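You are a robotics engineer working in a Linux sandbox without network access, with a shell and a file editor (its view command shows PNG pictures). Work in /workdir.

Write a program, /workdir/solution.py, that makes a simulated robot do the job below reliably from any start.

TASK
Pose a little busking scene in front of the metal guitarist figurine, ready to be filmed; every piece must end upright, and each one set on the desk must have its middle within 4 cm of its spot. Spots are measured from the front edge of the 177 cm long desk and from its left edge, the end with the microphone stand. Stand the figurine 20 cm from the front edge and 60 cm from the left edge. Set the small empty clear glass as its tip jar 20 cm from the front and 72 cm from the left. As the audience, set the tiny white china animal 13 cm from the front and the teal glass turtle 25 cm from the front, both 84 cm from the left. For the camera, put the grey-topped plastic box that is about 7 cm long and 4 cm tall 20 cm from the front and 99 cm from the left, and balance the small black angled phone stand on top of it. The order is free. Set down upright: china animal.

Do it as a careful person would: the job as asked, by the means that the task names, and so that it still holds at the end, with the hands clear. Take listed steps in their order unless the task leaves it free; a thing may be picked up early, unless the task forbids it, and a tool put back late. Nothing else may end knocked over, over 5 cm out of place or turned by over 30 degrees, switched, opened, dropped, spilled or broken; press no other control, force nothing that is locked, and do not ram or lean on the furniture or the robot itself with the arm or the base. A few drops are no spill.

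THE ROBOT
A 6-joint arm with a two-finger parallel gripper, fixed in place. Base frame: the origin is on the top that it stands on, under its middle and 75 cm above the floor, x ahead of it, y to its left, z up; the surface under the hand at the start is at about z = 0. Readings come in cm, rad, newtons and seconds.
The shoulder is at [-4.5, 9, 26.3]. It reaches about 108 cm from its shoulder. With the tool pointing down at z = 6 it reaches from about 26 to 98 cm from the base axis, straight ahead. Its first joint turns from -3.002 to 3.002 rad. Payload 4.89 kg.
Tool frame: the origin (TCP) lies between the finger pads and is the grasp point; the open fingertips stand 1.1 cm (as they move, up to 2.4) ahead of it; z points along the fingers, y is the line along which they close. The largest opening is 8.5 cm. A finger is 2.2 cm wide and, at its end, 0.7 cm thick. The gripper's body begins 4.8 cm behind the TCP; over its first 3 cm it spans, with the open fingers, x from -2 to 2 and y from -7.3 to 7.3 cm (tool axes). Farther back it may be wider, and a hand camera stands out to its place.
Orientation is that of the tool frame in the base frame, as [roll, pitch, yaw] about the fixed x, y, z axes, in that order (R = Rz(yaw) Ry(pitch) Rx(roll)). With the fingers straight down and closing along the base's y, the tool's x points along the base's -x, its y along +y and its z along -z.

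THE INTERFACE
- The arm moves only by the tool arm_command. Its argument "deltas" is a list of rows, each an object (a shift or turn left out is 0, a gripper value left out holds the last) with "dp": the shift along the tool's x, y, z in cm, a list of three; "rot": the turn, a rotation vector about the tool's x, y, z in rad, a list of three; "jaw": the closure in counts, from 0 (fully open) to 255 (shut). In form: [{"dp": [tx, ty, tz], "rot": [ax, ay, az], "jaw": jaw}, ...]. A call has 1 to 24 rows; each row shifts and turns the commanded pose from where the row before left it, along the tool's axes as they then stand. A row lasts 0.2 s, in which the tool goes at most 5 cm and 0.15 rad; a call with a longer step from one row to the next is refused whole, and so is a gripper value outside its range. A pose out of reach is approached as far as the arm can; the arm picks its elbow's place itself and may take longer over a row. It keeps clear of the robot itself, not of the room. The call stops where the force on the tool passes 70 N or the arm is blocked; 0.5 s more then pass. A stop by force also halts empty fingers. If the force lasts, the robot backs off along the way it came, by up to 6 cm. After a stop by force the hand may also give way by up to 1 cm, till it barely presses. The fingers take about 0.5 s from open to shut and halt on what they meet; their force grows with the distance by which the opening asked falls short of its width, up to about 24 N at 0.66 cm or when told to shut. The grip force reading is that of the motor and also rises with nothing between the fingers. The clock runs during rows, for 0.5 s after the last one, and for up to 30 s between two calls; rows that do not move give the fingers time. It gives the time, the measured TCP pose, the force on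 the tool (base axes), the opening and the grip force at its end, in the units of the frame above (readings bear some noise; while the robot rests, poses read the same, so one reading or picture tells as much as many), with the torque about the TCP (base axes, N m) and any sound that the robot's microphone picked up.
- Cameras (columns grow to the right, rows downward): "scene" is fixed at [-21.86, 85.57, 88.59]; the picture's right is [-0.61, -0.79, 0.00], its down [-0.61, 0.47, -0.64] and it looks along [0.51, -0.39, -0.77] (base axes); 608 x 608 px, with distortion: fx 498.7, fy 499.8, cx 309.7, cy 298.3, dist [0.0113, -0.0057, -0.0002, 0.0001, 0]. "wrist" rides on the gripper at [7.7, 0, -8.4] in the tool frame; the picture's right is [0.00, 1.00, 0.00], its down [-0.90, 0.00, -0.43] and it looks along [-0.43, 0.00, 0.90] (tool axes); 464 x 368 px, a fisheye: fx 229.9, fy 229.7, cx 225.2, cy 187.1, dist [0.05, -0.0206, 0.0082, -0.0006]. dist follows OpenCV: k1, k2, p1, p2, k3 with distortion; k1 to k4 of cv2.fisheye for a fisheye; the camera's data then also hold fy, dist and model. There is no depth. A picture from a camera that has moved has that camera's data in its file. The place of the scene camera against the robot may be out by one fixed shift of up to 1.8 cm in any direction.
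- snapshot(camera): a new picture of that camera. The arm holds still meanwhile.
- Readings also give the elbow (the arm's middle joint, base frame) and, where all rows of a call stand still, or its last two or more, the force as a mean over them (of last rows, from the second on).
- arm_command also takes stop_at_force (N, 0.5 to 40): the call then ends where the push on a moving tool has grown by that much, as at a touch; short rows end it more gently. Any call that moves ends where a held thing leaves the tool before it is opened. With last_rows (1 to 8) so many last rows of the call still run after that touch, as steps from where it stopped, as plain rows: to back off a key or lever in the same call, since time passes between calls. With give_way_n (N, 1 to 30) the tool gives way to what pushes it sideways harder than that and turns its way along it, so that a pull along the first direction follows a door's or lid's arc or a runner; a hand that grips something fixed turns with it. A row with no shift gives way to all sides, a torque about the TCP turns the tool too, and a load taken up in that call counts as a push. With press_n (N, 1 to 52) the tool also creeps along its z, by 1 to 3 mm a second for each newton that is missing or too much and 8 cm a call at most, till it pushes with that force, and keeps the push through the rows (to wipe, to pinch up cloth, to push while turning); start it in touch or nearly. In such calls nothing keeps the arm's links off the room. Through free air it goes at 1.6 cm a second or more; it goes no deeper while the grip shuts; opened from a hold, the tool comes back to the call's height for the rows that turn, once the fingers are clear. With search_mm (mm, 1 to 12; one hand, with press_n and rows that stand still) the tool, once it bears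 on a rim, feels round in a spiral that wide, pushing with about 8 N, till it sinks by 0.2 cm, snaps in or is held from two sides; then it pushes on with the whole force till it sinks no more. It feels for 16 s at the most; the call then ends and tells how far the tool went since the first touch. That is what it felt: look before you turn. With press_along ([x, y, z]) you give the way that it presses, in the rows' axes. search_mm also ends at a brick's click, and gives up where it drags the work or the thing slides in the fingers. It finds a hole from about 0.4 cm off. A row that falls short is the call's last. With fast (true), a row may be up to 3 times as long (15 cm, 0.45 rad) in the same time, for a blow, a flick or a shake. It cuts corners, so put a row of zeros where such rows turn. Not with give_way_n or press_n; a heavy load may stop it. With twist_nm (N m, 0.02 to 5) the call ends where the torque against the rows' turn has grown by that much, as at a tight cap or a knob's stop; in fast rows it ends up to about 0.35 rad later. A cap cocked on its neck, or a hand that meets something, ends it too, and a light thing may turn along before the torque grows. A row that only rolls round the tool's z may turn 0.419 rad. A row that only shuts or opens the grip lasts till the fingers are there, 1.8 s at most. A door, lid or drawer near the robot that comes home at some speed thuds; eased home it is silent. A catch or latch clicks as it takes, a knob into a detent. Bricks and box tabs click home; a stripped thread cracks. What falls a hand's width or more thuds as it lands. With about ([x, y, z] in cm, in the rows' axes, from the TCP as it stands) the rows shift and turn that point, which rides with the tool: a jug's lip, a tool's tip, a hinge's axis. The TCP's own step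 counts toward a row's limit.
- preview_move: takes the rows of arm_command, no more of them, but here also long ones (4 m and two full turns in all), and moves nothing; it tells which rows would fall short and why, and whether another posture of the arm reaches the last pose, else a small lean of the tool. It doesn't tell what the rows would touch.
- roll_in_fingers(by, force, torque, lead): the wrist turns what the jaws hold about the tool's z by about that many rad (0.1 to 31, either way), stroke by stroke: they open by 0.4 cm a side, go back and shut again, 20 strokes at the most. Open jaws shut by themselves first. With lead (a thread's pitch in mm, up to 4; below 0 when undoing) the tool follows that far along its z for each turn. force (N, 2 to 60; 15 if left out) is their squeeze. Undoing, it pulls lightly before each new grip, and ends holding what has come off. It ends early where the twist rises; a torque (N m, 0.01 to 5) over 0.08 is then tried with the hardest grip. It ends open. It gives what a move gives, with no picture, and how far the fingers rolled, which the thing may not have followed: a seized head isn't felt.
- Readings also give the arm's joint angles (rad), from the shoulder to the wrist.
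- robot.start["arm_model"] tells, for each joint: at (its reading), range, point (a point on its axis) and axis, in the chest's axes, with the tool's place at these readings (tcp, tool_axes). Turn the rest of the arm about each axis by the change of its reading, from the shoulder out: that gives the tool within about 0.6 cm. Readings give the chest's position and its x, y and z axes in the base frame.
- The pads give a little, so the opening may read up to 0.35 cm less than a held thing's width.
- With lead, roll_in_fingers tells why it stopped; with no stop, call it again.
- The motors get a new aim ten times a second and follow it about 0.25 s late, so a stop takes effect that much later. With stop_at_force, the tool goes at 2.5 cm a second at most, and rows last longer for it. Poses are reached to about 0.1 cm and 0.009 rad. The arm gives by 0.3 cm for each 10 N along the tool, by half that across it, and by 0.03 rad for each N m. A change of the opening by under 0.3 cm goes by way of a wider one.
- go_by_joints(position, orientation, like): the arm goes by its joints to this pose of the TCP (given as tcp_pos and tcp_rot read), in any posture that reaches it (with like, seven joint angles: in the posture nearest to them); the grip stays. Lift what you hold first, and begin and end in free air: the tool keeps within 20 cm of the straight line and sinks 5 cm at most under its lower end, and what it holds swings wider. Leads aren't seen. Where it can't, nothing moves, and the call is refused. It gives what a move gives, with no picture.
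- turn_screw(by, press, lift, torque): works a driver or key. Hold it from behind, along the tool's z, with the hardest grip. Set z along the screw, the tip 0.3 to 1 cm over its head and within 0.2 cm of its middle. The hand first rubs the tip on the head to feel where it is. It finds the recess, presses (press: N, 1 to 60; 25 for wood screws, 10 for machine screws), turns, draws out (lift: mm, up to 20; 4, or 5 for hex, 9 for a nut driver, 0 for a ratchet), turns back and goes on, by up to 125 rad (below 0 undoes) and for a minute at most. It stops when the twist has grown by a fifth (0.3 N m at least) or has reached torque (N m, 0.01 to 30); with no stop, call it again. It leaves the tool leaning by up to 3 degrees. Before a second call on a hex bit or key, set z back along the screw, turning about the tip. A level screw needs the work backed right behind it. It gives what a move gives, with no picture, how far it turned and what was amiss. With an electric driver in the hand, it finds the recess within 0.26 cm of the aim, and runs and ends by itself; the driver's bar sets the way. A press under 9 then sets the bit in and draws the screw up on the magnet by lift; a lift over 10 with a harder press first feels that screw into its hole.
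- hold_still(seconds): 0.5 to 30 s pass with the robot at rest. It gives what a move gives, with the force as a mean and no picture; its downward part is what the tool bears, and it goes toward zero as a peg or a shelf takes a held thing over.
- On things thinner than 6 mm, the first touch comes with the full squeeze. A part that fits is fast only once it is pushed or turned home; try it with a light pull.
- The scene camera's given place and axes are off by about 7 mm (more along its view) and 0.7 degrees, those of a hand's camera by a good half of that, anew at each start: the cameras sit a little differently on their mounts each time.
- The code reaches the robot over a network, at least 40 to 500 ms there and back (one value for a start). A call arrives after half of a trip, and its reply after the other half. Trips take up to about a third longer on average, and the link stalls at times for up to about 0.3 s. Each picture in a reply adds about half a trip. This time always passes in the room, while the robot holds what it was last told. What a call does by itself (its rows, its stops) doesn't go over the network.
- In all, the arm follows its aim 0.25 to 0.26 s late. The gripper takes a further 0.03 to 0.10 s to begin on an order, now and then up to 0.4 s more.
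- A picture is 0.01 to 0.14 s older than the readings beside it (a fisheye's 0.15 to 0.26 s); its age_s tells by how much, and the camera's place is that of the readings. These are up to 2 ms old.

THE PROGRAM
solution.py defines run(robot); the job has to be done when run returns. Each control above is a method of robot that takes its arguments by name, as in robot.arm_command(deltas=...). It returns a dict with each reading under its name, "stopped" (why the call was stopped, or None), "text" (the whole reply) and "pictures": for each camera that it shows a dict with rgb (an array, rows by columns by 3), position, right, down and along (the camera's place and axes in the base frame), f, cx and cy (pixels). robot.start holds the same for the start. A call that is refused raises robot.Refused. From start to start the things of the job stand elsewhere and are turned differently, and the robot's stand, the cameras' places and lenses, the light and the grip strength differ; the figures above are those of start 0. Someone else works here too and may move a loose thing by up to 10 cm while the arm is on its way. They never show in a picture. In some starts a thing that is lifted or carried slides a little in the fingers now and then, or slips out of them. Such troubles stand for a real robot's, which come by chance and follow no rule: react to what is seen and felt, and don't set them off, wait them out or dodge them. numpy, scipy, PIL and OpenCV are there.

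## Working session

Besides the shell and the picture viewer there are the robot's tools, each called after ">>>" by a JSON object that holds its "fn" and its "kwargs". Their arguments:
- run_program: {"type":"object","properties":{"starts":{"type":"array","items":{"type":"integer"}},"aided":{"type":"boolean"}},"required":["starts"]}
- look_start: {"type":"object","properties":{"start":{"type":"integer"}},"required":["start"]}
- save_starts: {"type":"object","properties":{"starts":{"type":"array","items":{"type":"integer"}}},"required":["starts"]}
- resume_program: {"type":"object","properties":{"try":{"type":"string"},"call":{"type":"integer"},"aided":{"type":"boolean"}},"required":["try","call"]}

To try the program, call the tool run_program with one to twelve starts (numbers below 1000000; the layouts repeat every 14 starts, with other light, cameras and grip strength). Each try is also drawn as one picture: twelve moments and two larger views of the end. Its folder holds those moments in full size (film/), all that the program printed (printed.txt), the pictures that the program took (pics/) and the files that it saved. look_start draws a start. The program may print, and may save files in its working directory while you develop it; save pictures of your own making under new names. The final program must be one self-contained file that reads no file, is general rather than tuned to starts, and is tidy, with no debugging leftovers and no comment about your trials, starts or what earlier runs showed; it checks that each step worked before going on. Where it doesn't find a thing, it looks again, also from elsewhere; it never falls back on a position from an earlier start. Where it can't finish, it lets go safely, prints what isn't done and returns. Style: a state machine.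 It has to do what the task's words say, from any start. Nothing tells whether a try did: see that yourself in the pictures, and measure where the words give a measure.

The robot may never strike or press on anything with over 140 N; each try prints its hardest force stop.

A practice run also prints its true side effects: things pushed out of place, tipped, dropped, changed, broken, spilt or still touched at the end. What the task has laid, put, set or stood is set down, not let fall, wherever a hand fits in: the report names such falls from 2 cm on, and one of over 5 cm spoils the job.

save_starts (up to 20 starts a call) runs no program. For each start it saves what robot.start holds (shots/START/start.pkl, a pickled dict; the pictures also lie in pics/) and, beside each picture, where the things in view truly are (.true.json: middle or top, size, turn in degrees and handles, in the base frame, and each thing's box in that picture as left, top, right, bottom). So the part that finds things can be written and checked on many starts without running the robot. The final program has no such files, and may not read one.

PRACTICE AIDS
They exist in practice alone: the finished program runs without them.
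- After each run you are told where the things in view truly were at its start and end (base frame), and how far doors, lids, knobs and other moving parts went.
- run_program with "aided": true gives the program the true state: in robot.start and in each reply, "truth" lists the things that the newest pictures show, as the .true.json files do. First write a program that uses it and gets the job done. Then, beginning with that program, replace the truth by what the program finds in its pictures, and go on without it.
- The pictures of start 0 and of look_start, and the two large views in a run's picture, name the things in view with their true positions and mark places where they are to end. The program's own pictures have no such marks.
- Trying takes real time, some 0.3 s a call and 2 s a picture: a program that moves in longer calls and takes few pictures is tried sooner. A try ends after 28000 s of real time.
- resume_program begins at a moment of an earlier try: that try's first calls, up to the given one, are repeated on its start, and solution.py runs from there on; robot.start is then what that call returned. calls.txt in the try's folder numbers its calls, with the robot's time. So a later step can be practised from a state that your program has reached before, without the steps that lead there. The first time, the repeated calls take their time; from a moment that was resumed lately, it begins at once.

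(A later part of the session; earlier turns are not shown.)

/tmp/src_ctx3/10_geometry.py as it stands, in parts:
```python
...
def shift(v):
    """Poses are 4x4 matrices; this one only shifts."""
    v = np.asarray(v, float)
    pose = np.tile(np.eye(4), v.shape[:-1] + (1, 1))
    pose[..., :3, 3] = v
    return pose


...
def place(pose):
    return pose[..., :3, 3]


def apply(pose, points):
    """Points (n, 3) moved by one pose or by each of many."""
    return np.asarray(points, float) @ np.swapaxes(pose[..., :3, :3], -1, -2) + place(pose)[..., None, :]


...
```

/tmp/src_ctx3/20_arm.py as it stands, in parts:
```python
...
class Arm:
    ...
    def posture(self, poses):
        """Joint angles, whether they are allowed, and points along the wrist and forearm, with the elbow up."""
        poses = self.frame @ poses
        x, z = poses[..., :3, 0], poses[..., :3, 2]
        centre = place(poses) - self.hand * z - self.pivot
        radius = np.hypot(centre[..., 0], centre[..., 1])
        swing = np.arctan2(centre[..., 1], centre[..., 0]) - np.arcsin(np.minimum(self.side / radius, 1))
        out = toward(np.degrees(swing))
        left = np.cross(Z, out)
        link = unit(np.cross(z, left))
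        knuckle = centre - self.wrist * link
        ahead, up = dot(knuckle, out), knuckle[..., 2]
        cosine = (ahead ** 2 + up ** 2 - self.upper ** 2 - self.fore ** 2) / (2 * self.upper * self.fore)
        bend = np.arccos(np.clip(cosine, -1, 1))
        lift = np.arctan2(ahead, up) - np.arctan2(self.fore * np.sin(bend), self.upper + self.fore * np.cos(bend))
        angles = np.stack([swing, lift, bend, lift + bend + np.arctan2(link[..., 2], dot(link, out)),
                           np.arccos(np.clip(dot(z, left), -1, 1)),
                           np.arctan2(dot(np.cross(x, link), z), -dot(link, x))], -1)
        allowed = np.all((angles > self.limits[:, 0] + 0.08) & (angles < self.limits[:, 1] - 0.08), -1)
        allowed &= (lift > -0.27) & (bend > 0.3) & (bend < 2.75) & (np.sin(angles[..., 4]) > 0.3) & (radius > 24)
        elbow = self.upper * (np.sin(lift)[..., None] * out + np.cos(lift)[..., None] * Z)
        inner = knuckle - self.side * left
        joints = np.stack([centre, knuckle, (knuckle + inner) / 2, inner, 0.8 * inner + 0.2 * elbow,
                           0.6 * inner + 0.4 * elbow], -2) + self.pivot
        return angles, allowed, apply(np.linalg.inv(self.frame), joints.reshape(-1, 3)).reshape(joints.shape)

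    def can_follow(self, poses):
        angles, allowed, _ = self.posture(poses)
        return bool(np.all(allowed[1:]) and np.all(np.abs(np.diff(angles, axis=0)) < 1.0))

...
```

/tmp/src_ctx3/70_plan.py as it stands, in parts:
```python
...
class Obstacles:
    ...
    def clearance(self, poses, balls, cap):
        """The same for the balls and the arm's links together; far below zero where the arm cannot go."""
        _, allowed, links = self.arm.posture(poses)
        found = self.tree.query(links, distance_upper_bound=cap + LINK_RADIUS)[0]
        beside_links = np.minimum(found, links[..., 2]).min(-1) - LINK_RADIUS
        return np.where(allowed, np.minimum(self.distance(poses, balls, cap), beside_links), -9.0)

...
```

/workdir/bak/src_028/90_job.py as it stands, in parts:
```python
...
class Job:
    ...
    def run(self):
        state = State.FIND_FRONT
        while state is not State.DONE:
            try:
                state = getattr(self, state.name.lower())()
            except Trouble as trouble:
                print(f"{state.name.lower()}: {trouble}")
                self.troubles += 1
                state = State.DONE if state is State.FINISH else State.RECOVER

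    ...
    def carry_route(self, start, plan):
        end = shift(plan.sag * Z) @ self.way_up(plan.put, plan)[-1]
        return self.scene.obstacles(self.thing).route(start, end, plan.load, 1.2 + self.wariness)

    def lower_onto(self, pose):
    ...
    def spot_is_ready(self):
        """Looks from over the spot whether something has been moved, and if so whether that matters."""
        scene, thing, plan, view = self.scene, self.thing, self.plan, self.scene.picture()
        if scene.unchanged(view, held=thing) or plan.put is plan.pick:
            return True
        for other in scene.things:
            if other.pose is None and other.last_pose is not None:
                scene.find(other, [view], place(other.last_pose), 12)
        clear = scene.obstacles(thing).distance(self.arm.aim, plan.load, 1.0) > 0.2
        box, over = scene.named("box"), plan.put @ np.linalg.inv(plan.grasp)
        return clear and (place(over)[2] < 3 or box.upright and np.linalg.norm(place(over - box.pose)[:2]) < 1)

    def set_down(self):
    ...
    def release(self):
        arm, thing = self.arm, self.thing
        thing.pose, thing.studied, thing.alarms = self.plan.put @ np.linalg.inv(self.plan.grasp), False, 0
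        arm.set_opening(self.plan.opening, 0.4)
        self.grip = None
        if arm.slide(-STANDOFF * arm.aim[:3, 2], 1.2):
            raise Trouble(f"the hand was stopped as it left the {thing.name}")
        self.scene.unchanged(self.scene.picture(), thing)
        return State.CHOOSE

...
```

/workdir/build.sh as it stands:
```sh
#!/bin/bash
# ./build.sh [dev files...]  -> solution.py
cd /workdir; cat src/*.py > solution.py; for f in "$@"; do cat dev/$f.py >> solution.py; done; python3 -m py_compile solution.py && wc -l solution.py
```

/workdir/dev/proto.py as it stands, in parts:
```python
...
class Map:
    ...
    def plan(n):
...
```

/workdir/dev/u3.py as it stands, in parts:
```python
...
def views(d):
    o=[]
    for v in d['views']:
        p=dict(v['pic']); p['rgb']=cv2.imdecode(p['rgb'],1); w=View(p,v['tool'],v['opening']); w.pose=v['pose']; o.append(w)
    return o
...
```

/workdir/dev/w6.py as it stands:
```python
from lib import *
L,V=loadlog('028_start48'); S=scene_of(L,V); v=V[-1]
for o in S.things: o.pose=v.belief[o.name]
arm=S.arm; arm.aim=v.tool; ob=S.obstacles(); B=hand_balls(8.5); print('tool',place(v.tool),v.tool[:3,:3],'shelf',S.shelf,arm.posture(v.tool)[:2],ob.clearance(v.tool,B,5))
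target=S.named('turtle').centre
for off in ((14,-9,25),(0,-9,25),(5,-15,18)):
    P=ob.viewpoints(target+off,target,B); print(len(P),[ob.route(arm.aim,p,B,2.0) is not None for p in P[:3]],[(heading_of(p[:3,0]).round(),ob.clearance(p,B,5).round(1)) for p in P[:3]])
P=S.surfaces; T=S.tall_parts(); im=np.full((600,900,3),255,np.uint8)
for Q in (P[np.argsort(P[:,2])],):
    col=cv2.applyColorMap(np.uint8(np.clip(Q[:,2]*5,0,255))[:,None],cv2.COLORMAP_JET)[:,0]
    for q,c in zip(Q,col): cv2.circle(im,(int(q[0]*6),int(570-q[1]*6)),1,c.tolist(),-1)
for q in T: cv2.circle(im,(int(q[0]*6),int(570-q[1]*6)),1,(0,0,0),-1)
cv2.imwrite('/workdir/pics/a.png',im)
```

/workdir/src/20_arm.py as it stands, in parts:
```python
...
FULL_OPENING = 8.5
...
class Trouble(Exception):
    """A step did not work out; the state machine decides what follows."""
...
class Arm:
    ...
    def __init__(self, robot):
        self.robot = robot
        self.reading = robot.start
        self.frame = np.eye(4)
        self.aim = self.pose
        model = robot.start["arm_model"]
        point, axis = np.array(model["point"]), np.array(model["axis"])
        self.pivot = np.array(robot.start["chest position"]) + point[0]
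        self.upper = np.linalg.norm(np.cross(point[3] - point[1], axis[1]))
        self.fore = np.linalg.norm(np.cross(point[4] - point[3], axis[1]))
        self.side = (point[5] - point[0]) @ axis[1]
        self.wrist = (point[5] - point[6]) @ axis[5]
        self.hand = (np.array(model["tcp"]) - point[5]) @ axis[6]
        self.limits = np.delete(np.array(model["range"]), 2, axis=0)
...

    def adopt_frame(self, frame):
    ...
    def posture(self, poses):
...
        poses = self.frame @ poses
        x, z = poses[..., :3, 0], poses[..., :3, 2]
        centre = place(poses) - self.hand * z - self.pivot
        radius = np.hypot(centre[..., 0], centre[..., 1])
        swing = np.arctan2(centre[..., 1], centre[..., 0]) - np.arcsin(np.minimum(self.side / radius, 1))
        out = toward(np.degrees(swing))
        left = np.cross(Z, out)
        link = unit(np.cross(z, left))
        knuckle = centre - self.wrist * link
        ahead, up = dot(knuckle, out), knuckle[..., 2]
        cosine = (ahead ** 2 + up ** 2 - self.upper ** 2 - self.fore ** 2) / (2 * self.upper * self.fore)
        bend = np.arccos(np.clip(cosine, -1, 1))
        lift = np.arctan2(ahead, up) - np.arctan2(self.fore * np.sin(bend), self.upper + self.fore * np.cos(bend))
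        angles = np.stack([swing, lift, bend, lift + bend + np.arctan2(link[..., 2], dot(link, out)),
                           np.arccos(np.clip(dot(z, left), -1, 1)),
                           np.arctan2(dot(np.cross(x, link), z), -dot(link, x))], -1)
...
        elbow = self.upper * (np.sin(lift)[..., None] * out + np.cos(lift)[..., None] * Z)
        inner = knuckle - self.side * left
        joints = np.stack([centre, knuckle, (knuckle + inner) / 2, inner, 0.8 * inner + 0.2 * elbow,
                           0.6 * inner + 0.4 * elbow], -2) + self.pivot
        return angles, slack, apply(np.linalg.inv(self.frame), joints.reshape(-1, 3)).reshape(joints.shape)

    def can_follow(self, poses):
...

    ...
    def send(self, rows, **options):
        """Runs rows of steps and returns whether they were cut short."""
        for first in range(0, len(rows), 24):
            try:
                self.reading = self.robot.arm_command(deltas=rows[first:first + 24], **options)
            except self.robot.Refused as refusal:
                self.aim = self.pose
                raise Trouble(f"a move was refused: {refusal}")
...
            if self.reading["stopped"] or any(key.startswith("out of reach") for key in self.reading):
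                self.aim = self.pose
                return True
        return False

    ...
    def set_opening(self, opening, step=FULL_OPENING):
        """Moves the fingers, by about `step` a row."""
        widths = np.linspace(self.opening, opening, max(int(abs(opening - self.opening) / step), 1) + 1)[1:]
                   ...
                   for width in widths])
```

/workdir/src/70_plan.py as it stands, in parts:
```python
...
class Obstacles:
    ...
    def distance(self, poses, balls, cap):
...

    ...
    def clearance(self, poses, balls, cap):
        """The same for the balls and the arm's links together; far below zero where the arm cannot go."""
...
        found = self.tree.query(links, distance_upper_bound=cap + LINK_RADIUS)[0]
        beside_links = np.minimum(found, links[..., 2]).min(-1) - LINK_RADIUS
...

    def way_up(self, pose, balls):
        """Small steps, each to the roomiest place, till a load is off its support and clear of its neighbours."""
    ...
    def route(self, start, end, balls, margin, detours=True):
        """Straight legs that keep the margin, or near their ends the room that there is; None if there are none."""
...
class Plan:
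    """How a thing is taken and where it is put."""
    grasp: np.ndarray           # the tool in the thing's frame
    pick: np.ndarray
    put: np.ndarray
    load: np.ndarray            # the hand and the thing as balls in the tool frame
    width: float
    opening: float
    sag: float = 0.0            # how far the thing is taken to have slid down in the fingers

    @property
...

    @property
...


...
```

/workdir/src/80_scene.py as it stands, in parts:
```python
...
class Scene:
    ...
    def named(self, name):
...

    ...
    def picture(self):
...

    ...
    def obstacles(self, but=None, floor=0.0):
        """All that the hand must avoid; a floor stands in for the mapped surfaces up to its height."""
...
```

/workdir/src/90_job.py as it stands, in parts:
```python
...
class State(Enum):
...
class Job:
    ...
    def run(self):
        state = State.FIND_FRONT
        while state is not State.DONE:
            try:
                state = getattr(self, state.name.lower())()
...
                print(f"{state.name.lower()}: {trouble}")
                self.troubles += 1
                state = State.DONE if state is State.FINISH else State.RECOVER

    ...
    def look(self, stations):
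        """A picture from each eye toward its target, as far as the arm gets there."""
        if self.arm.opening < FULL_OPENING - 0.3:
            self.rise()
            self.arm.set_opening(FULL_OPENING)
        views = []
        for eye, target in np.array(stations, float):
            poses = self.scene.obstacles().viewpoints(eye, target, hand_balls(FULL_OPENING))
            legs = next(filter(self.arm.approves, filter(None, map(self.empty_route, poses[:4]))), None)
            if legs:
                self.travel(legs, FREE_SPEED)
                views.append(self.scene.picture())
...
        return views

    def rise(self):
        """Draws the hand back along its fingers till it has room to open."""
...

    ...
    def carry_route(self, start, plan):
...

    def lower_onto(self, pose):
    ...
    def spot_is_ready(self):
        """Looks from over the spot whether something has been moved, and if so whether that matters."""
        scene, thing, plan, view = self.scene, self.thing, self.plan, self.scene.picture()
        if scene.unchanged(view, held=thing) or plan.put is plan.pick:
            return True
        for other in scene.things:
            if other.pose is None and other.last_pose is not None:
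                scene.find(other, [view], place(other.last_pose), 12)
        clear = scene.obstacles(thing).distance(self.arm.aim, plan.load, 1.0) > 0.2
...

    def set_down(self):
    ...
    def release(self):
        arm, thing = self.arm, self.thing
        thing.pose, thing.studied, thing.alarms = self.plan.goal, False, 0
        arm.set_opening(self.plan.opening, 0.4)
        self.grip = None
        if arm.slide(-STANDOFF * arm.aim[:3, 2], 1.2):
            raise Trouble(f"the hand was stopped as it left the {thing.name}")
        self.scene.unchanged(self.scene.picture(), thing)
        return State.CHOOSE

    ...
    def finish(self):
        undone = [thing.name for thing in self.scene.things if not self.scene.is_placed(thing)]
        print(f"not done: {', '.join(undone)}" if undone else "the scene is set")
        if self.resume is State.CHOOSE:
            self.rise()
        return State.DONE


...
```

```bash
cd /workdir; cp -r src bak/src_028; python3 - <<'EOF'
import re
def sub(f,a,b):
    s=open(f).read(); assert s.count(a)==1,(f,a,s.count(a)); open(f,'w').write(s.replace(a,b))
f='src/20_arm.py'
sub(f,'''        self.limits = np.delete(np.array(model["range"]), 2, axis=0)
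''','''        self.limits = np.delete(np.array(model["range"]), 2, axis=0)
        self.least_slack = 0.0      # below zero while the arm stands beyond its usual bounds, so that it can leave
''')
sub(f,'''        allowed = np.all((angles > self.limits[:, 0] + 0.08) & (angles < self.limits[:, 1] - 0.08), -1)
        allowed &= (lift > -0.27) & (bend > 0.3) & (bend < 2.75) & (np.sin(angles[..., 4]) > 0.3) & (radius > 24)
''','''        slack = np.min([np.minimum(angles - self.limits[:, 0], self.limits[:, 1] - angles).min(-1) - 0.08,
                        lift + 0.27, bend - 0.3, 2.75 - bend, np.sin(angles[..., 4]) - 0.3, radius / 24 - 1], 0)
''')
sub(f,'''return angles, allowed, apply(''','''return angles, slack, apply(''')
sub(f,'''"""Joint angles, whether they are allowed, and points along the wrist and forearm, with the elbow up."""''','''"""Joint angles with the elbow up, how far they are within bounds, and points along the wrist and forearm."""''')
sub(f,'''        angles, allowed, _ = self.posture(poses)
        return bool(np.all(allowed[1:]) and np.all(np.abs(np.diff(angles, axis=0)) < 1.0))''','''        angles, slack, _ = self.posture(poses)
        return bool(np.all(slack[1:] > self.least_slack) and np.all(np.abs(np.diff(angles, axis=0)) < 1.0))''')
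sub(f,'''                raise Trouble(f"a move was refused: {refusal}")
''','''                raise Trouble(f"a move was refused: {refusal}")
            self.least_slack = min(self.posture(self.pose)[1] - 0.03, 0.0)
''')
f='src/70_plan.py'
sub(f,'''        _, allowed, links = self.arm.posture(poses)
        found''','''        _, slack, links = self.arm.posture(poses)
        found''')
sub(f,'''        return np.where(allowed, np.minimum(self.distance(poses, balls, cap), beside_links), -9.0)''','''        return np.where(slack > self.arm.least_slack, np.minimum(self.distance(poses, balls, cap), beside_links), -9.0)''')
sub(f,'''    sag: float = 0.0            # how far the thing is taken to have slid down in the fingers
''','''    sag: float = 0.0            # how far the thing is taken to have slid down in the fingers

    @property
    def goal(self):
        return self.put @ np.linalg.inv(self.grasp)

    @property
    def onto_box(self):
        return 3 < place(self.goal)[2] < 10 and self.goal[2, 2] > 0.95
''')
f='src/90_job.py'
sub(f,'''                views.append(self.scene.picture())
        return views
''','''                views.append(self.scene.picture())
        if not views:
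            raise Trouble("the hand cannot get to where it has to look from")
        return views
''')
sub(f,'''        end = shift(plan.sag * Z) @ self.way_up(plan.put, plan)[-1]
        return self.scene.obstacles(self.thing).route(start, end, plan.load, 1.2 + self.wariness)
''','''        """The way to just above the goal; onto the box with room to spare, in case the load slides down."""
        spare = 1.8 * plan.onto_box
        end = shift((plan.sag + spare) * Z) @ self.way_up(plan.put, plan)[-1]
        return self.scene.obstacles(self.thing).route(start, end, plan.load, 1.2 + spare + self.wariness)
''')
sub(f,'''        box, over = scene.named("box"), plan.put @ np.linalg.inv(plan.grasp)
        return clear and (place(over)[2] < 3 or box.upright and np.linalg.norm(place(over - box.pose)[:2]) < 1)
''','''        box = scene.named("box")
        return clear and (not plan.onto_box or box.upright and np.linalg.norm(place(plan.goal - box.pose)[:2]) < 1)
''')
sub(f,'''self.plan.put @ np.linalg.inv(self.plan.grasp), False, 0''','''self.plan.goal, False, 0''')
sub(f,'''            except Trouble as trouble:''','''            except (Trouble, ValueError, IndexError, cv2.error) as trouble:''')
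EOF
cat dev/lib.py; ./build.sh log
```

```text
import sys,glob,json,pickle,time,os
sys.path.insert(0,'/workdir/dev')
from mont import mont
def _src(upto='89'):
    for f in sorted(glob.glob('/workdir/src/*.py')):
        if os.path.basename(f)[:2]<=upto: exec(compile(open(f).read(),f,'exec'),globals())
_src()
np.set_printoptions(precision=2,suppress=True,linewidth=160)
def truth_things(start): return json.load(open(f'/workdir/shots/{start%14}/pics/000_scene.true.json'))['things']+json.load(open(f'/workdir/shots/{start%14}/pics/000_wrist.true.json'))['things']
def truth_frame(T):
    x=[x for x in T if x['name']=='desk front strip'][0]
    return shift([*x['top'][:2],0])@turn(Z,x['yaw'])@shift([-87,-14.5,0])
CAM=shift([7.7,0,-8.4]); CAM[:3,:3]=np.array([[0,1,0],unit([-.902,0,-.431]),unit([-.431,0,.902])]).T
def oldviews(run,start,n=24):
    F=truth_frame(truth_things(start)); out=[]
    for f in sorted(glob.glob(f'/workdir/runs/{run}/pics/*wrist.png'))[:n]:
        j=json.load(open(f[:-3]+'json')); j['rgb']=cv2.imread(f)[...,::-1]
        p=shift(j['position']); p[:3,:3]=np.array([j['right'],j['down'],j['along']]).T
        out.append(View(j,p@np.linalg.inv(CAM),8.5))
    return F,out
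def save(ims,cols,scale=1.,name='a'):
    mont([np.ascontiguousarray(i[...,::-1]) if i.ndim==3 else i for i in ims],f'/workdir/pics/{name}.png',cols,scale)
def loadlog(run,calibrated=True):
    L=pickle.load(open(f'/workdir/runs/{run}/log.pkl','rb')); Fi=np.linalg.inv(L['F'] if 'F' in L else L['frame']); V=[]
    for v in L['views']:
        p=dict(v['pic']); p['rgb']=cv2.imdecode(p['rgb'],1); w=View(p,v['tool'],v['opening']); w.pose=Fi@w.reported@L['mount']
        w.state,w.thing,w.time,w.shown,w.tool,w.opening=v['state'],v['thing'],v['time'],v['shown'],Fi@v['tool'],v['opening']
        w.true={n:(Fi@p,t) for n,(p,t) in v['true'].items()}; w.belief={n:Fi@p for n,p in v['belief'].items()}; V.append(w)
    return L,V
def crop(v,p,half=4.,size=220,img=None):
    c=v.project(np.array(p,float)); r=half/np.linalg.norm(np.array(p)-place(v.pose))*230; k=size/2/r
    M=np.array([[k,0,size/2-k*c[0]],[0,k,size/2-k*c[1]]]); return cv2.warpAffine(v.rgb if img is None else img,M,(size,size),flags=cv2.INTER_CUBIC),M

def tone_of(L,V): return desk_tone(V[:9],apply(np.linalg.inv(L['F']),[[6,0,0]])[0],np.array([25.,10,0]))
def err(t,pose,T):
    d=place(pose-T); y=(heading_of(pose[:3,0])-heading_of(T[:3,0])+t.symmetry/2)%t.symmetry-t.symmetry/2
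    return '%5.2f %5.2f %5.2f %4.0f'%(*d,y)

class FakeRobot:
    class Refused(Exception): pass
    def __init__(s,start): s.start=start
def scene_of(L,V):
    arm=Arm(FakeRobot(L['start'])); arm.adopt_frame(L['F']); S=Scene(arm); S.desk=tone_of(L,V)
    n,Fr,P=L['maps'][0]; S.surfaces=apply(np.linalg.inv(L['F'])@Fr,P); return S
def cached(f):
    D=pickle.load(open(f,'rb')); arm=Arm(FakeRobot(D['start'])); arm.adopt_frame(D['F']); S=Scene(arm); S.desk=D['desk']; S.surfaces=D['surfaces']
    for o in S.things: o.pose=D['poses'][o.name]
    S.drop_specks(S.named(D["name"])); return S,S.named(D["name"])
1645 solution.py
```

```bash
cd /workdir; python3 - <<'EOF'
def sub(f,a,b):
    s=open(f).read(); assert s.count(a)==1,(f,a,s.count(a)); open(f,'w').write(s.replace(a,b))
f='src/90_job.py'
sub(f,'''        if self.arm.opening < FULL_OPENING - 0.3:
            self.rise()
            self.arm.set_opening(FULL_OPENING)
''','''        self.rise()
        if self.arm.opening < FULL_OPENING - 0.3:
            self.arm.set_opening(FULL_OPENING)
''')
sub(f,'''        if self.resume is State.CHOOSE:
            self.rise()
        return State.DONE''','''        self.rise()
        return State.DONE''')
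sub('dev/w6.py',"arm.aim=v.tool;","arm.aim=v.tool; arm.least_slack=min(arm.posture(v.tool)[1]-.03,0);")
EOF
cd dev; python3 w6.py; cd ..; ./build.sh log; ls runs | tail -20; ls cache
```

```text
tool [100.41  20.27  17.88] [[-0.94 -0.35 -0.  ]
 [-0.35  0.94 -0.  ]
 [ 0.   -0.   -1.  ]] shelf 24 (array([-0.65, -0.29,  2.55,  2.26,  1.57,  2.14]), np.float64(-0.01709636017260463)) 5.0
66 [True, True, True] [(np.float64(150.0), np.float64(5.0)), (np.float64(165.0), np.float64(5.0)), (np.float64(135.0), np.float64(5.0))]
66 [True, True, True] [(np.float64(135.0), np.float64(5.0)), (np.float64(135.0), np.float64(5.0)), (np.float64(150.0), np.float64(5.0))]
45 [True, True, True] [(np.float64(-75.0), np.float64(5.0)), (np.float64(-60.0), np.float64(5.0)), (np.float64(-75.0), np.float64(5.0))]
1644 solution.py
023_start14
024_start14
025_start21
025_start22
025_start23
025_start24
025_start25
025_start26
025_start27
025_start28
025_start30
025_start34
026_start34
027_start34
028_start20
028_start22
028_start25
028_start30
028_start34
028_start48
013_start0_animal_0.pkl
013_start2_animal_0.pkl
013_start2_animal_6.pkl
013_start2_turtle_0.pkl
013_start9_animal_0.pkl
015_start14_animal_0.pkl
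015_start14_animal_14.pkl
015_start14_animal_28.pkl
015_start14_turtle_0.pkl
015_start17_animal_0.pkl
015_start17_turtle_0.pkl
019_start10_turtle_0.pkl
019_start4_turtle_0.pkl
019_start5_turtle_0.pkl
020_start20_animal_0.pkl
020_start8_turtle_0.pkl
025_start24_animal_0.pkl
025_start30_animal_0.pkl
025_start34_animal_0.pkl
near_animal.pk
sets_animal.pk
```

>>> {"fn": "run_program", "kwargs": {"starts": [48,62,76,90,31,32,33,35], "aided": true}}

```text
start 48: the program ran to its end; ended at 475 s after 223 calls; force stops 0; side effects: none; picture: runs/029_start48/film.png
truly, at the start (base frame, cm): guitarist figurine middle [56.9, -13.2, 8.9], turned -169.0 degrees; desk front strip top [50.0, -0.5, 0.0], turned 180.0 degrees; small glass middle [43.3, 2.9, 1.8], turned 135.0 degrees; small china animal middle [86.3, -61.8, 26.7], turned 29.0 degrees; project box middle [36.0, -20.0, 2.1], turned 180.0 degrees; phone stand middle [48.4, -23.3, 3.3], turned 84.0 degrees; teal glass turtle middle [53.8, -61.4, 26.8], turned -168.0 degrees; baseball middle [40.4, -60.3, 27.9], turned -120.0 degrees; orange lip balm middle [45.9, -58.8, 26.6], turned -68.0 degrees; finned heat sink middle [46.0, -58.6, 25.0], turned 180.0 degrees; grey eraser middle [59.9, -57.0, 24.7], turned -174.0 degrees; monitor power button middle [58.5, -62.8, 33.1], slid to -0.0 (shut 0.0, open 0.2)
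truly, at the end (base frame, cm): guitarist figurine middle [75.8, -5.8, 8.9], turned -158.0 degrees; desk front strip top [50.0, -0.5, 0.0], turned 180.0 degrees; small glass middle [64.2, -5.9, 1.8], turned 135.0 degrees; small china animal middle [52.0, 0.6, 1.3], turned 27.0 degrees; project box middle [37.2, -6.0, 2.1], turned -160.0 degrees; phone stand middle [37.2, -6.0, 7.4], turned 19.0 degrees; teal glass turtle middle [51.9, -11.3, 2.6], turned -150.0 degrees; jack plug middle [69.2, -21.0, 0.5], turned 179.0 degrees; plush toy middle [82.8, -23.1, 2.1]; patch cable middle [75.3, -25.7, 0.3]; mute button middle [91.5, -19.6, 3.1], slid to -0.0 (shut 0.0, open 0.3); mute box middle [92.4, -20.1, 1.4], turned -164.0 degrees; jack plug middle [75.3, -34.0, 0.5], turned -115.0 degrees; red wire middle [56.2, -31.3, 1.2]; left control key middle [51.5, -31.5, 2.5], slid to -0.0 (shut 0.0, open 0.4); wire connector middle [79.8, -34.1, 0.2], turned 175.0 degrees
truly, parts that move: monitor power button slides from 0 (shut) to 2 (open) mm: -0 at the start, -0 to -0 on the way, -0 at the end; mute button slides from 0 (shut) to 3 (open) mm: -0 at the start, -0 to -0 on the way, -0 at the end; microphone turns from -25 (shut) to 25 (open) degrees: 0 at the start, 0 to 0 on the way, 0 at the end; head thumb screw turns from 0 (shut) to 180 (open) degrees: 0 at the start, 0 to 0 on the way, 0 at the end; microphone pole slides from 0 (shut) to 60 (open) mm: -0 at the start, -0 to -0 on the way, -0 at the end; left control key slides from 0 (shut) to 4 (open) mm: -0 at the start, -0 to -0 on the way, -0 at the end; system key slides from 0 (shut) to 4 (open) mm: -0 at the start, -0 to -0 on the way, -0 at the end; left shift key slides from 0 (shut) to 4 (open) mm: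 -0 at the start, -0 to -0 on the way, -0 at the end
the scene is set

start 62: the program ran to its end; ended at 484 s after 219 calls; force stops 0; side effects: none; picture: runs/029_start62/film.png
truly, at the start (base frame, cm): guitarist figurine middle [56.9, -13.2, 8.9], turned -169.0 degrees; desk front strip top [50.0, -0.5, 0.0], turned 180.0 degrees; small glass middle [43.3, 2.9, 1.8], turned 135.0 degrees; small china animal middle [86.3, -61.8, 26.7], turned 29.0 degrees; project box middle [36.0, -20.0, 2.1], turned 180.0 degrees; phone stand middle [48.4, -23.3, 3.3], turned 84.0 degrees; teal glass turtle middle [53.7, -61.5, 26.8], turned -168.0 degrees
truly, at the end (base frame, cm): guitarist figurine middle [76.1, -6.0, 8.9], turned -153.0 degrees; desk front strip top [50.0, -0.5, 0.0], turned 180.0 degrees; small glass middle [64.6, -6.0, 1.8], turned 136.0 degrees; small china animal middle [52.1, 0.9, 1.3], turned 92.0 degrees; project box middle [37.3, -6.1, 2.1], turned -161.0 degrees; phone stand middle [37.3, -6.1, 7.4], turned 20.0 degrees; teal glass turtle middle [52.2, -11.2, 2.6], turned -145.0 degrees; jack plug middle [69.2, -21.1, 0.5], turned 179.0 degrees; plush toy middle [82.8, -23.2, 2.1]; patch cable middle [75.3, -25.7, 0.3]; mute button middle [91.5, -19.7, 3.1], slid to -0.0 (shut 0.0, open 0.3); mute box middle [92.4, -20.1, 1.4], turned -164.0 degrees; jack plug middle [75.3, -34.0, 0.5], turned -115.0 degrees; red wire middle [56.2, -31.3, 1.2]; wire connector middle [79.8, -34.1, 0.2], turned 175.0 degrees; left control key middle [51.5, -31.5, 2.5], slid to -0.0 (shut 0.0, open 0.4)
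truly, parts that move: mute button slides from 0 (shut) to 3 (open) mm: -0 at the start, -0 to -0 on the way, -0 at the end; microphone turns from -25 (shut) to 25 (open) degrees: 0 at the start, 0 to 0 on the way, 0 at the end; head thumb screw turns from 0 (shut) to 180 (open) degrees: 0 at the start, 0 to 0 on the way, 0 at the end; left control key slides from 0 (shut) to 4 (open) mm: -0 at the start, -0 to -0 on the way, -0 at the end; system key slides from 0 (shut) to 4 (open) mm: -0 at the start, -0 to -0 on the way, -0 at the end; left shift key slides from 0 (shut) to 4 (open) mm: -0 at the start, -0 to -0 on the way, -0 at the end; left alt key slides from 0 (shut) to 4 (open) mm: -0 at the start, -0 to -0 on the way, -0 at the end; caps lock key slides from 0 (shut) to 4 (open) mm: -0 at the start, -0 to -0 on the way, -0 at the end
the scene is set

start 76: the program ran to its end; ended at 529 s after 257 calls; force stops 0; side effects: none; picture: runs/029_start76/film.png
truly, at the start (base frame, cm): guitarist figurine middle [56.9, -13.2, 8.9], turned -169.0 degrees; desk front strip top [50.0, -0.5, 0.0], turned 180.0 degrees; small glass middle [43.3, 2.9, 1.8], turned 135.0 degrees; small china animal middle [86.3, -61.8, 26.7], turned 29.0 degrees; project box middle [36.0, -20.0, 2.1], turned 180.0 degrees; phone stand middle [48.4, -23.3, 3.3], turned 84.0 degrees; teal glass turtle middle [53.7, -61.5, 26.8], turned -168.0 degrees
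truly, at the end (base frame, cm): guitarist figurine middle [76.1, -5.9, 8.9], turned -155.0 degrees; desk front strip top [50.0, -0.5, 0.0], turned 180.0 degrees; small glass middle [64.8, -5.7, 1.8], turned 135.0 degrees; small china animal middle [52.3, 0.8, 1.3], turned 88.0 degrees; project box middle [37.7, -5.8, 2.1], turned -160.0 degrees; phone stand middle [37.5, -5.9, 7.4], turned 20.0 degrees; teal glass turtle middle [52.4, -11.1, 2.6], turned -140.0 degrees; jack plug middle [69.2, -21.1, 0.5], turned 179.0 degrees; plush toy middle [82.8, -23.2, 2.1]; patch cable middle [75.3, -25.7, 0.3]; mute button middle [91.5, -19.7, 3.1], slid to -0.0 (shut 0.0, open 0.3); mute box middle [92.4, -20.1, 1.4], turned -164.0 degrees; jack plug middle [75.3, -34.0, 0.5], turned -115.0 degrees; red wire middle [56.2, -31.3, 1.2]; wire connector middle [79.8, -34.1, 0.2], turned 175.0 degrees; left control key middle [51.5, -31.5, 2.5], slid to -0.0 (shut 0.0, open 0.4)
truly, parts that move: mute button slides from 0 (shut) to 3 (open) mm: -0 at the start, -0 to -0 on the way, -0 at the end; microphone turns from -25 (shut) to 25 (open) degrees: 0 at the start, 0 to 0 on the way, 0 at the end; head thumb screw turns from 0 (shut) to 180 (open) degrees: 0 at the start, 0 to 0 on the way, 0 at the end; left control key slides from 0 (shut) to 4 (open) mm: -0 at the start, -0 to -0 on the way, -0 at the end; system key slides from 0 (shut) to 4 (open) mm: -0 at the start, -0 to -0 on the way, -0 at the end; left shift key slides from 0 (shut) to 4 (open) mm: -0 at the start, -0 to -0 on the way, -0 at the end; left alt key slides from 0 (shut) to 4 (open) mm: -0 at the start, -0 to -0 on the way, -0 at the end; caps lock key slides from 0 (shut) to 4 (open) mm: -0 at the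 start, -0 to -0 on the way, -0 at the end
something near the phone stand is no longer where it was
something near the phone stand is no longer where it was
the scene is set

start 90: the program ran to its end; ended at 1463 s after 715 calls; force stops 0; side effects: white mouse tipped; white mouse was dropped, not set down; picture: runs/029_start90/film.png
truly, at the start (base frame, cm): guitarist figurine middle [56.9, -13.2, 8.9], turned -169.0 degrees; desk front strip top [50.0, -0.5, 0.0], turned 180.0 degrees; small glass middle [43.3, 2.9, 1.8], turned 135.0 degrees; small china animal middle [86.3, -61.8, 26.7], turned 29.0 degrees; project box middle [36.0, -20.0, 2.1], turned 180.0 degrees; phone stand middle [48.4, -23.3, 3.3], turned 84.0 degrees; teal glass turtle middle [53.8, -61.4, 26.8], turned -168.0 degrees
truly, at the end (base frame, cm): guitarist figurine middle [75.9, -6.0, 8.9], turned -154.0 degrees; desk front strip top [50.0, -0.5, 0.0], turned 180.0 degrees; small glass middle [64.3, -5.9, 1.8], turned 140.0 degrees; project box middle [37.2, -5.9, 2.1], turned -160.0 degrees; phone stand middle [37.3, -5.9, 7.4], turned 21.0 degrees; teal glass turtle middle [51.2, -11.5, 2.6], turned -110.0 degrees; jack plug middle [69.2, -21.0, 0.5], turned 179.0 degrees; plush toy middle [82.8, -23.1, 2.1]; patch cable middle [75.3, -25.7, 0.3]; mute button middle [91.5, -19.6, 3.1], slid to -0.0 (shut 0.0, open 0.3); mute box middle [92.4, -20.1, 1.4], turned -164.0 degrees; jack plug middle [75.3, -34.0, 0.5], turned -115.0 degrees; red wire middle [56.2, -31.3, 1.2]; left control key middle [51.5, -31.5, 2.5], slid to -0.0 (shut 0.0, open 0.4); wire connector middle [79.8, -34.1, 0.2], turned 175.0 degrees; mute box lead middle [96.7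, -29.3, 6.6]
truly, parts that move: mute button slides from 0 (shut) to 3 (open) mm: -0 at the start, -0 to -0 on the way, -0 at the end; microphone turns from -25 (shut) to 25 (open) degrees: 0 at the start, -5.2 to 1.8 on the way, -5 at the end; head thumb screw turns from 0 (shut) to 180 (open) degrees: 0 at the start, 0 to 0 on the way, 0 at the end; microphone pole slides from 0 (shut) to 60 (open) mm: -0 at the start, -0 to -0 on the way, -0 at the end; left control key slides from 0 (shut) to 4 (open) mm: -0 at the start, -0 to -0 on the way, -0 at the end; system key slides from 0 (shut) to 4 (open) mm: -0 at the start, -0 to -0 on the way, -0 at the end; left shift key slides from 0 (shut) to 4 (open) mm: -0 at the start, -0 to -0 on the way, -0 at the end; left alt key slides from 0 (shut) to 4 (open) mm: -0 at the start, -0 to -0 on the way, -0 at the end
grasp: the fingers did not close on the china animal as they should
carry: the china animal slipped out of the fingers
grasp: the fingers did not close on the china animal as they should
carry: the china animal slipped out of the fingers
grasp: the fingers met something on their way to the china animal
grasp: the fingers met something on their way to the china animal
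grasp: the fingers did not close on the china animal as they should
grasp: the fingers did not close on the china animal as they should
grasp: the fingers did not close on the china animal as they should
something near the china animal is no longer where it was
not done: china animal

start 31: the program ran to its end; ended at 479 s after 224 calls; force stops 0; side effects: none; picture: runs/029_start31/film.png
truly, at the start (base frame, cm): guitarist figurine middle [9.7, 65.8, 8.9], turned -172.0 degrees; desk front strip top [0.5, 50.0, 0.0], turned -90.0 degrees; small glass middle [9.6, 46.4, 1.8], turned -78.0 degrees; small china animal middle [59.0, 77.0, 26.7], turned -90.0 degrees; project box middle [18.5, 36.8, 2.1], turned -1.0 degrees; phone stand middle [19.8, 48.3, 3.3], turned -141.0 degrees; teal glass turtle middle [61.5, 53.8, 26.8], turned -78.0 degrees
truly, at the end (base frame, cm): guitarist figurine middle [5.7, 76.1, 8.9], turned -164.0 degrees; desk front strip top [0.5, 50.0, 0.0], turned -90.0 degrees; small glass middle [6.0, 63.9, 1.8], turned -68.0 degrees; small china animal middle [-0.8, 51.5, 1.3], turned 117.0 degrees; project box middle [6.0, 36.9, 2.1], turned 20.0 degrees; phone stand middle [5.9, 36.9, 7.4], turned -161.0 degrees; teal glass turtle middle [11.3, 51.6, 2.6], turned -50.0 degrees; jack plug middle [21.1, 69.2, 0.5], turned -91.0 degrees; plush toy middle [23.2, 82.8, 2.1]; patch cable middle [25.7, 75.3, 0.3]; mute button middle [19.6, 91.5, 3.1], slid to -0.0 (shut 0.0, open 0.3); mute box middle [20.1, 92.4, 1.4], turned -74.0 degrees; jack plug middle [34.0, 75.3, 0.5], turned -25.0 degrees; red wire middle [31.3, 56.2, 1.2]; left control key middle [31.5, 51.5, 2.5], slid to -0.0 (shut 0.0,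 open 0.4); wire connector middle [34.1, 79.8, 0.2], turned -95.0 degrees
truly, parts that move: mute button slides from 0 (shut) to 3 (open) mm: -0 at the start, -0 to -0 on the way, -0 at the end; microphone turns from -25 (shut) to 25 (open) degrees: 0 at the start, 0 to 0 on the way, 0 at the end; head thumb screw turns from 0 (shut) to 180 (open) degrees: 0 at the start, 0 to 0 on the way, 0 at the end; left control key slides from 0 (shut) to 4 (open) mm: -0 at the start, -0 to -0 on the way, -0 at the end; system key slides from 0 (shut) to 4 (open) mm: -0 at the start, -0 to -0 on the way, -0 at the end; left shift key slides from 0 (shut) to 4 (open) mm: -0 at the start, -0 to -0 on the way, -0 at the end; left alt key slides from 0 (shut) to 4 (open) mm: -0 at the start, -0 to -0 on the way, -0 at the end; caps lock key slides from 0 (shut) to 4 (open) mm: -0 at the start, -0 to -0 on the way, -0 at the end
the scene is set

start 32: the program ran to its end; ended at 1163 s after 480 calls; force stops 0; side effects: none; picture: runs/029_start32/film.png
truly, at the start (base frame, cm): guitarist figurine middle [10.2, 66.0, 8.9], turned 126.0 degrees; desk front strip top [0.5, 50.0, 0.0], turned -90.0 degrees; small glass middle [13.4, 46.5, 1.8], turned -71.0 degrees; small china animal middle [59.0, 77.0, 26.7], turned -90.0 degrees; project box middle [18.1, 37.7, 2.1], turned 128.0 degrees; phone stand middle [22.0, 49.0, 3.3], turned -90.0 degrees; teal glass turtle middle [61.4, 53.8, 26.8], turned -78.0 degrees; baseball middle [60.3, 40.4, 27.9], turned -30.0 degrees; rubber ring middle [64.5, 13.0, 24.5], turned -90.0 degrees; orange lip balm middle [58.8, 45.9, 26.6], turned 22.0 degrees; finned heat sink middle [58.6, 46.0, 25.0], turned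 -90.0 degrees; dark wooden turtle middle [66.7, 44.8, 27.2], turned 96.0 degrees
truly, at the end (base frame, cm): guitarist figurine middle [5.4, 76.6, 8.9], turned 136.0 degrees; desk front strip top [0.5, 50.0, 0.0], turned -90.0 degrees; small glass middle [6.0, 64.2, 1.8], turned -61.0 degrees; small china animal middle [-0.9, 52.6, 1.3], turned -38.0 degrees; project box middle [6.1, 37.1, 2.1], turned 150.0 degrees; phone stand middle [6.2, 37.1, 7.4], turned -32.0 degrees; teal glass turtle middle [11.4, 51.6, 2.6], turned -50.0 degrees; jack plug middle [21.0, 69.2, 0.5], turned -91.0 degrees; plush toy middle [23.1, 82.8, 2.1]; patch cable middle [25.7, 75.3, 0.3]; mute button middle [19.6, 91.5, 3.1], slid to -0.0 (shut 0.0, open 0.3); mute box middle [20.1, 92.4, 1.4], turned -74.0 degrees; jack plug middle [34.0, 75.3, 0.5], turned -25.0 degrees; red wire middle [31.3, 56.2, 1.2]; left control key middle [31.5, 51.5, 2.5], slid to -0.0 (shut 0.0, open 0.4); wire connector middle [34.1, 79.8, 0.2], turned -95.0 degrees
truly, parts that move: mute button slides from 0 (shut) to 3 (open) mm: -0 at the start, -0 to -0 on the way, -0 at the end; microphone turns from -25 (shut) to 25 (open) degrees: 0 at the start, 0 to 0 on the way, 0 at the end; head thumb screw turns from 0 (shut) to 180 (open) degrees: 0 at the start, 0 to 0 on the way, 0 at the end; left control key slides from 0 (shut) to 4 (open) mm: -0 at the start, -0 to -0 on the way, -0 at the end; system key slides from 0 (shut) to 4 (open) mm: -0 at the start, -0 to -0 on the way, -0 at the end; left shift key slides from 0 (shut) to 4 (open) mm: -0 at the start, -0 to -0 on the way, -0 at the end; left alt key slides from 0 (shut) to 4 (open) mm: -0 at the start, -0 to -0 on the way, -0 at the end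; caps lock key slides from 0 (shut) to 4 (open) mm: -0 at the start, -0 to -0 on the way, -0 at the end
lift: the china animal did not come up with the hand
there is no room to move the china animal
there is no room to move the china animal
something near the china animal is no longer where it was
there is no room to move the china animal
the scene is set

start 33: the program ran to its end; ended at 487 s after 226 calls; force stops 0; side effects: none; picture: runs/029_start33/film.png
truly, at the start (base frame, cm): guitarist figurine middle [12.9, 56.2, 8.9], turned 25.0 degrees; desk front strip top [0.5, 50.0, 0.0], turned -90.0 degrees; small glass middle [9.9, 44.5, 1.8], turned 74.0 degrees; small china animal middle [59.0, 77.0, 26.7], turned -90.0 degrees; project box middle [20.0, 36.0, 2.1], turned -90.0 degrees; phone stand middle [23.3, 43.8, 3.3], turned -128.0 degrees; teal glass turtle middle [61.4, 53.8, 26.8], turned -78.0 degrees
truly, at the end (base frame, cm): guitarist figurine middle [6.4, 76.7, 8.9], turned 36.0 degrees; desk front strip top [0.5, 50.0, 0.0], turned -90.0 degrees; small glass middle [5.9, 64.5, 1.8], turned 85.0 degrees; small china animal middle [-0.8, 52.4, 1.3], turned 110.0 degrees; project box middle [5.8, 37.5, 2.1], turned -71.0 degrees; phone stand middle [5.8, 37.3, 7.4], turned -76.0 degrees; teal glass turtle middle [11.1, 52.4, 2.6], turned -50.0 degrees; jack plug middle [21.0, 69.2, 0.5], turned -91.0 degrees; plush toy middle [23.1, 82.8, 2.1]; patch cable middle [25.7, 75.3, 0.3]; mute button middle [19.6, 91.5, 3.1], slid to -0.0 (shut 0.0, open 0.3); mute box middle [20.1, 92.4, 1.4], turned -74.0 degrees; jack plug middle [34.0, 75.3, 0.5], turned -25.0 degrees; red wire middle [31.3, 56.2, 1.2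]; left control key middle [31.5, 51.5, 2.5], slid to -0.0 (shut 0.0, open 0.4); wire connector middle [34.1, 79.8, 0.2], turned -95.0 degrees
truly, parts that move: left control key slides from 0 (shut) to 4 (open) mm: -0 at the start, -0 to -0 on the way, -0 at the end; system key slides from 0 (shut) to 4 (open) mm: -0 at the start, -0 to -0 on the way, -0 at the end; left alt key slides from 0 (shut) to 4 (open) mm: -0 at the start, -0 to -0 on the way, -0 at the end; mute button slides from 0 (shut) to 3 (open) mm: -0 at the start, -0 to -0 on the way, -0 at the end; head thumb screw turns from 0 (shut) to 180 (open) degrees: 0 at the start, 0 to 0 on the way, 0 at the end; microphone pole slides from 0 (shut) to 60 (open) mm: -0 at the start, -0 to -0 on the way, -0 at the end; left shift key slides from 0 (shut) to 4 (open) mm: -0 at the start, -0 to -0 on the way, -0 at the end; caps lock key slides from 0 (shut) to 4 (open) mm: -0 at the start, -0 to -0 on the way, -0 at the end
the scene is set

start 35: the program ran to its end; ended at 467 s after 224 calls; force stops 0; side effects: none; picture: runs/029_start35/film.png
truly, at the start (base frame, cm): guitarist figurine middle [11.6, 64.8, 8.9], turned -43.0 degrees; desk front strip top [0.5, 50.0, 0.0], turned -90.0 degrees; small glass middle [10.6, 46.9, 1.8], turned -99.0 degrees; small china animal middle [59.0, 77.0, 26.7], turned -90.0 degrees; project box middle [19.8, 41.3, 2.1], turned 47.0 degrees; phone stand middle [20.1, 49.5, 3.3], turned -109.0 degrees; teal glass turtle middle [61.5, 53.8, 26.8], turned -78.0 degrees
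truly, at the end (base frame, cm): guitarist figurine middle [6.2, 75.8, 8.9], turned -35.0 degrees; desk front strip top [0.5, 50.0, 0.0], turned -90.0 degrees; small glass middle [5.9, 64.0, 1.8], turned -89.0 degrees; small china animal middle [-0.8, 52.0, 1.3], turned 108.0 degrees; project box middle [5.7, 37.1, 2.1], turned 60.0 degrees; phone stand middle [5.6, 37.0, 7.4], turned -120.0 degrees; teal glass turtle middle [11.2, 51.9, 2.6], turned -50.0 degrees; jack plug middle [21.1, 69.2, 0.5], turned -91.0 degrees; plush toy middle [23.2, 82.8, 2.1]; patch cable middle [25.7, 75.3, 0.3]; mute button middle [19.6, 91.5, 3.1], slid to -0.0 (shut 0.0, open 0.3); mute box middle [20.1, 92.4, 1.4], turned -74.0 degrees; jack plug middle [34.0, 75.3, 0.5], turned -25.0 degrees; red wire middle [31.3, 56.2, 1.2]; left control key middle [31.5, 51.5, 2.5], slid to -0.0 (shut 0.0, open 0.4); wire connector middle [34.1, 79.8, 0.2], turned -95.0 degrees
truly, parts that move: left control key slides from 0 (shut) to 4 (open) mm: -0 at the start, -0 to -0 on the way, -0 at the end; system key slides from 0 (shut) to 4 (open) mm: -0 at the start, -0 to -0 on the way, -0 at the end; left alt key slides from 0 (shut) to 4 (open) mm: -0 at the start, -0 to -0 on the way, -0 at the end; microphone turns from -25 (shut) to 25 (open) degrees: 0 at the start, 0 to 0 on the way, 0 at the end; mute button slides from 0 (shut) to 3 (open) mm: -0 at the start, -0 to -0 on the way, -0 at the end; head thumb screw turns from 0 (shut) to 180 (open) degrees: 0 at the start, 0 to 0 on the way, 0 at the end; microphone pole slides from 0 (shut) to 60 (open) mm: -0 at the start, -0 to -0 on the way, -0 at the end; left shift key slides from 0 (shut) to 4 (open) mm: -0 at the start, -0 to -0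 on the way, -0 at the end
the scene is set
```

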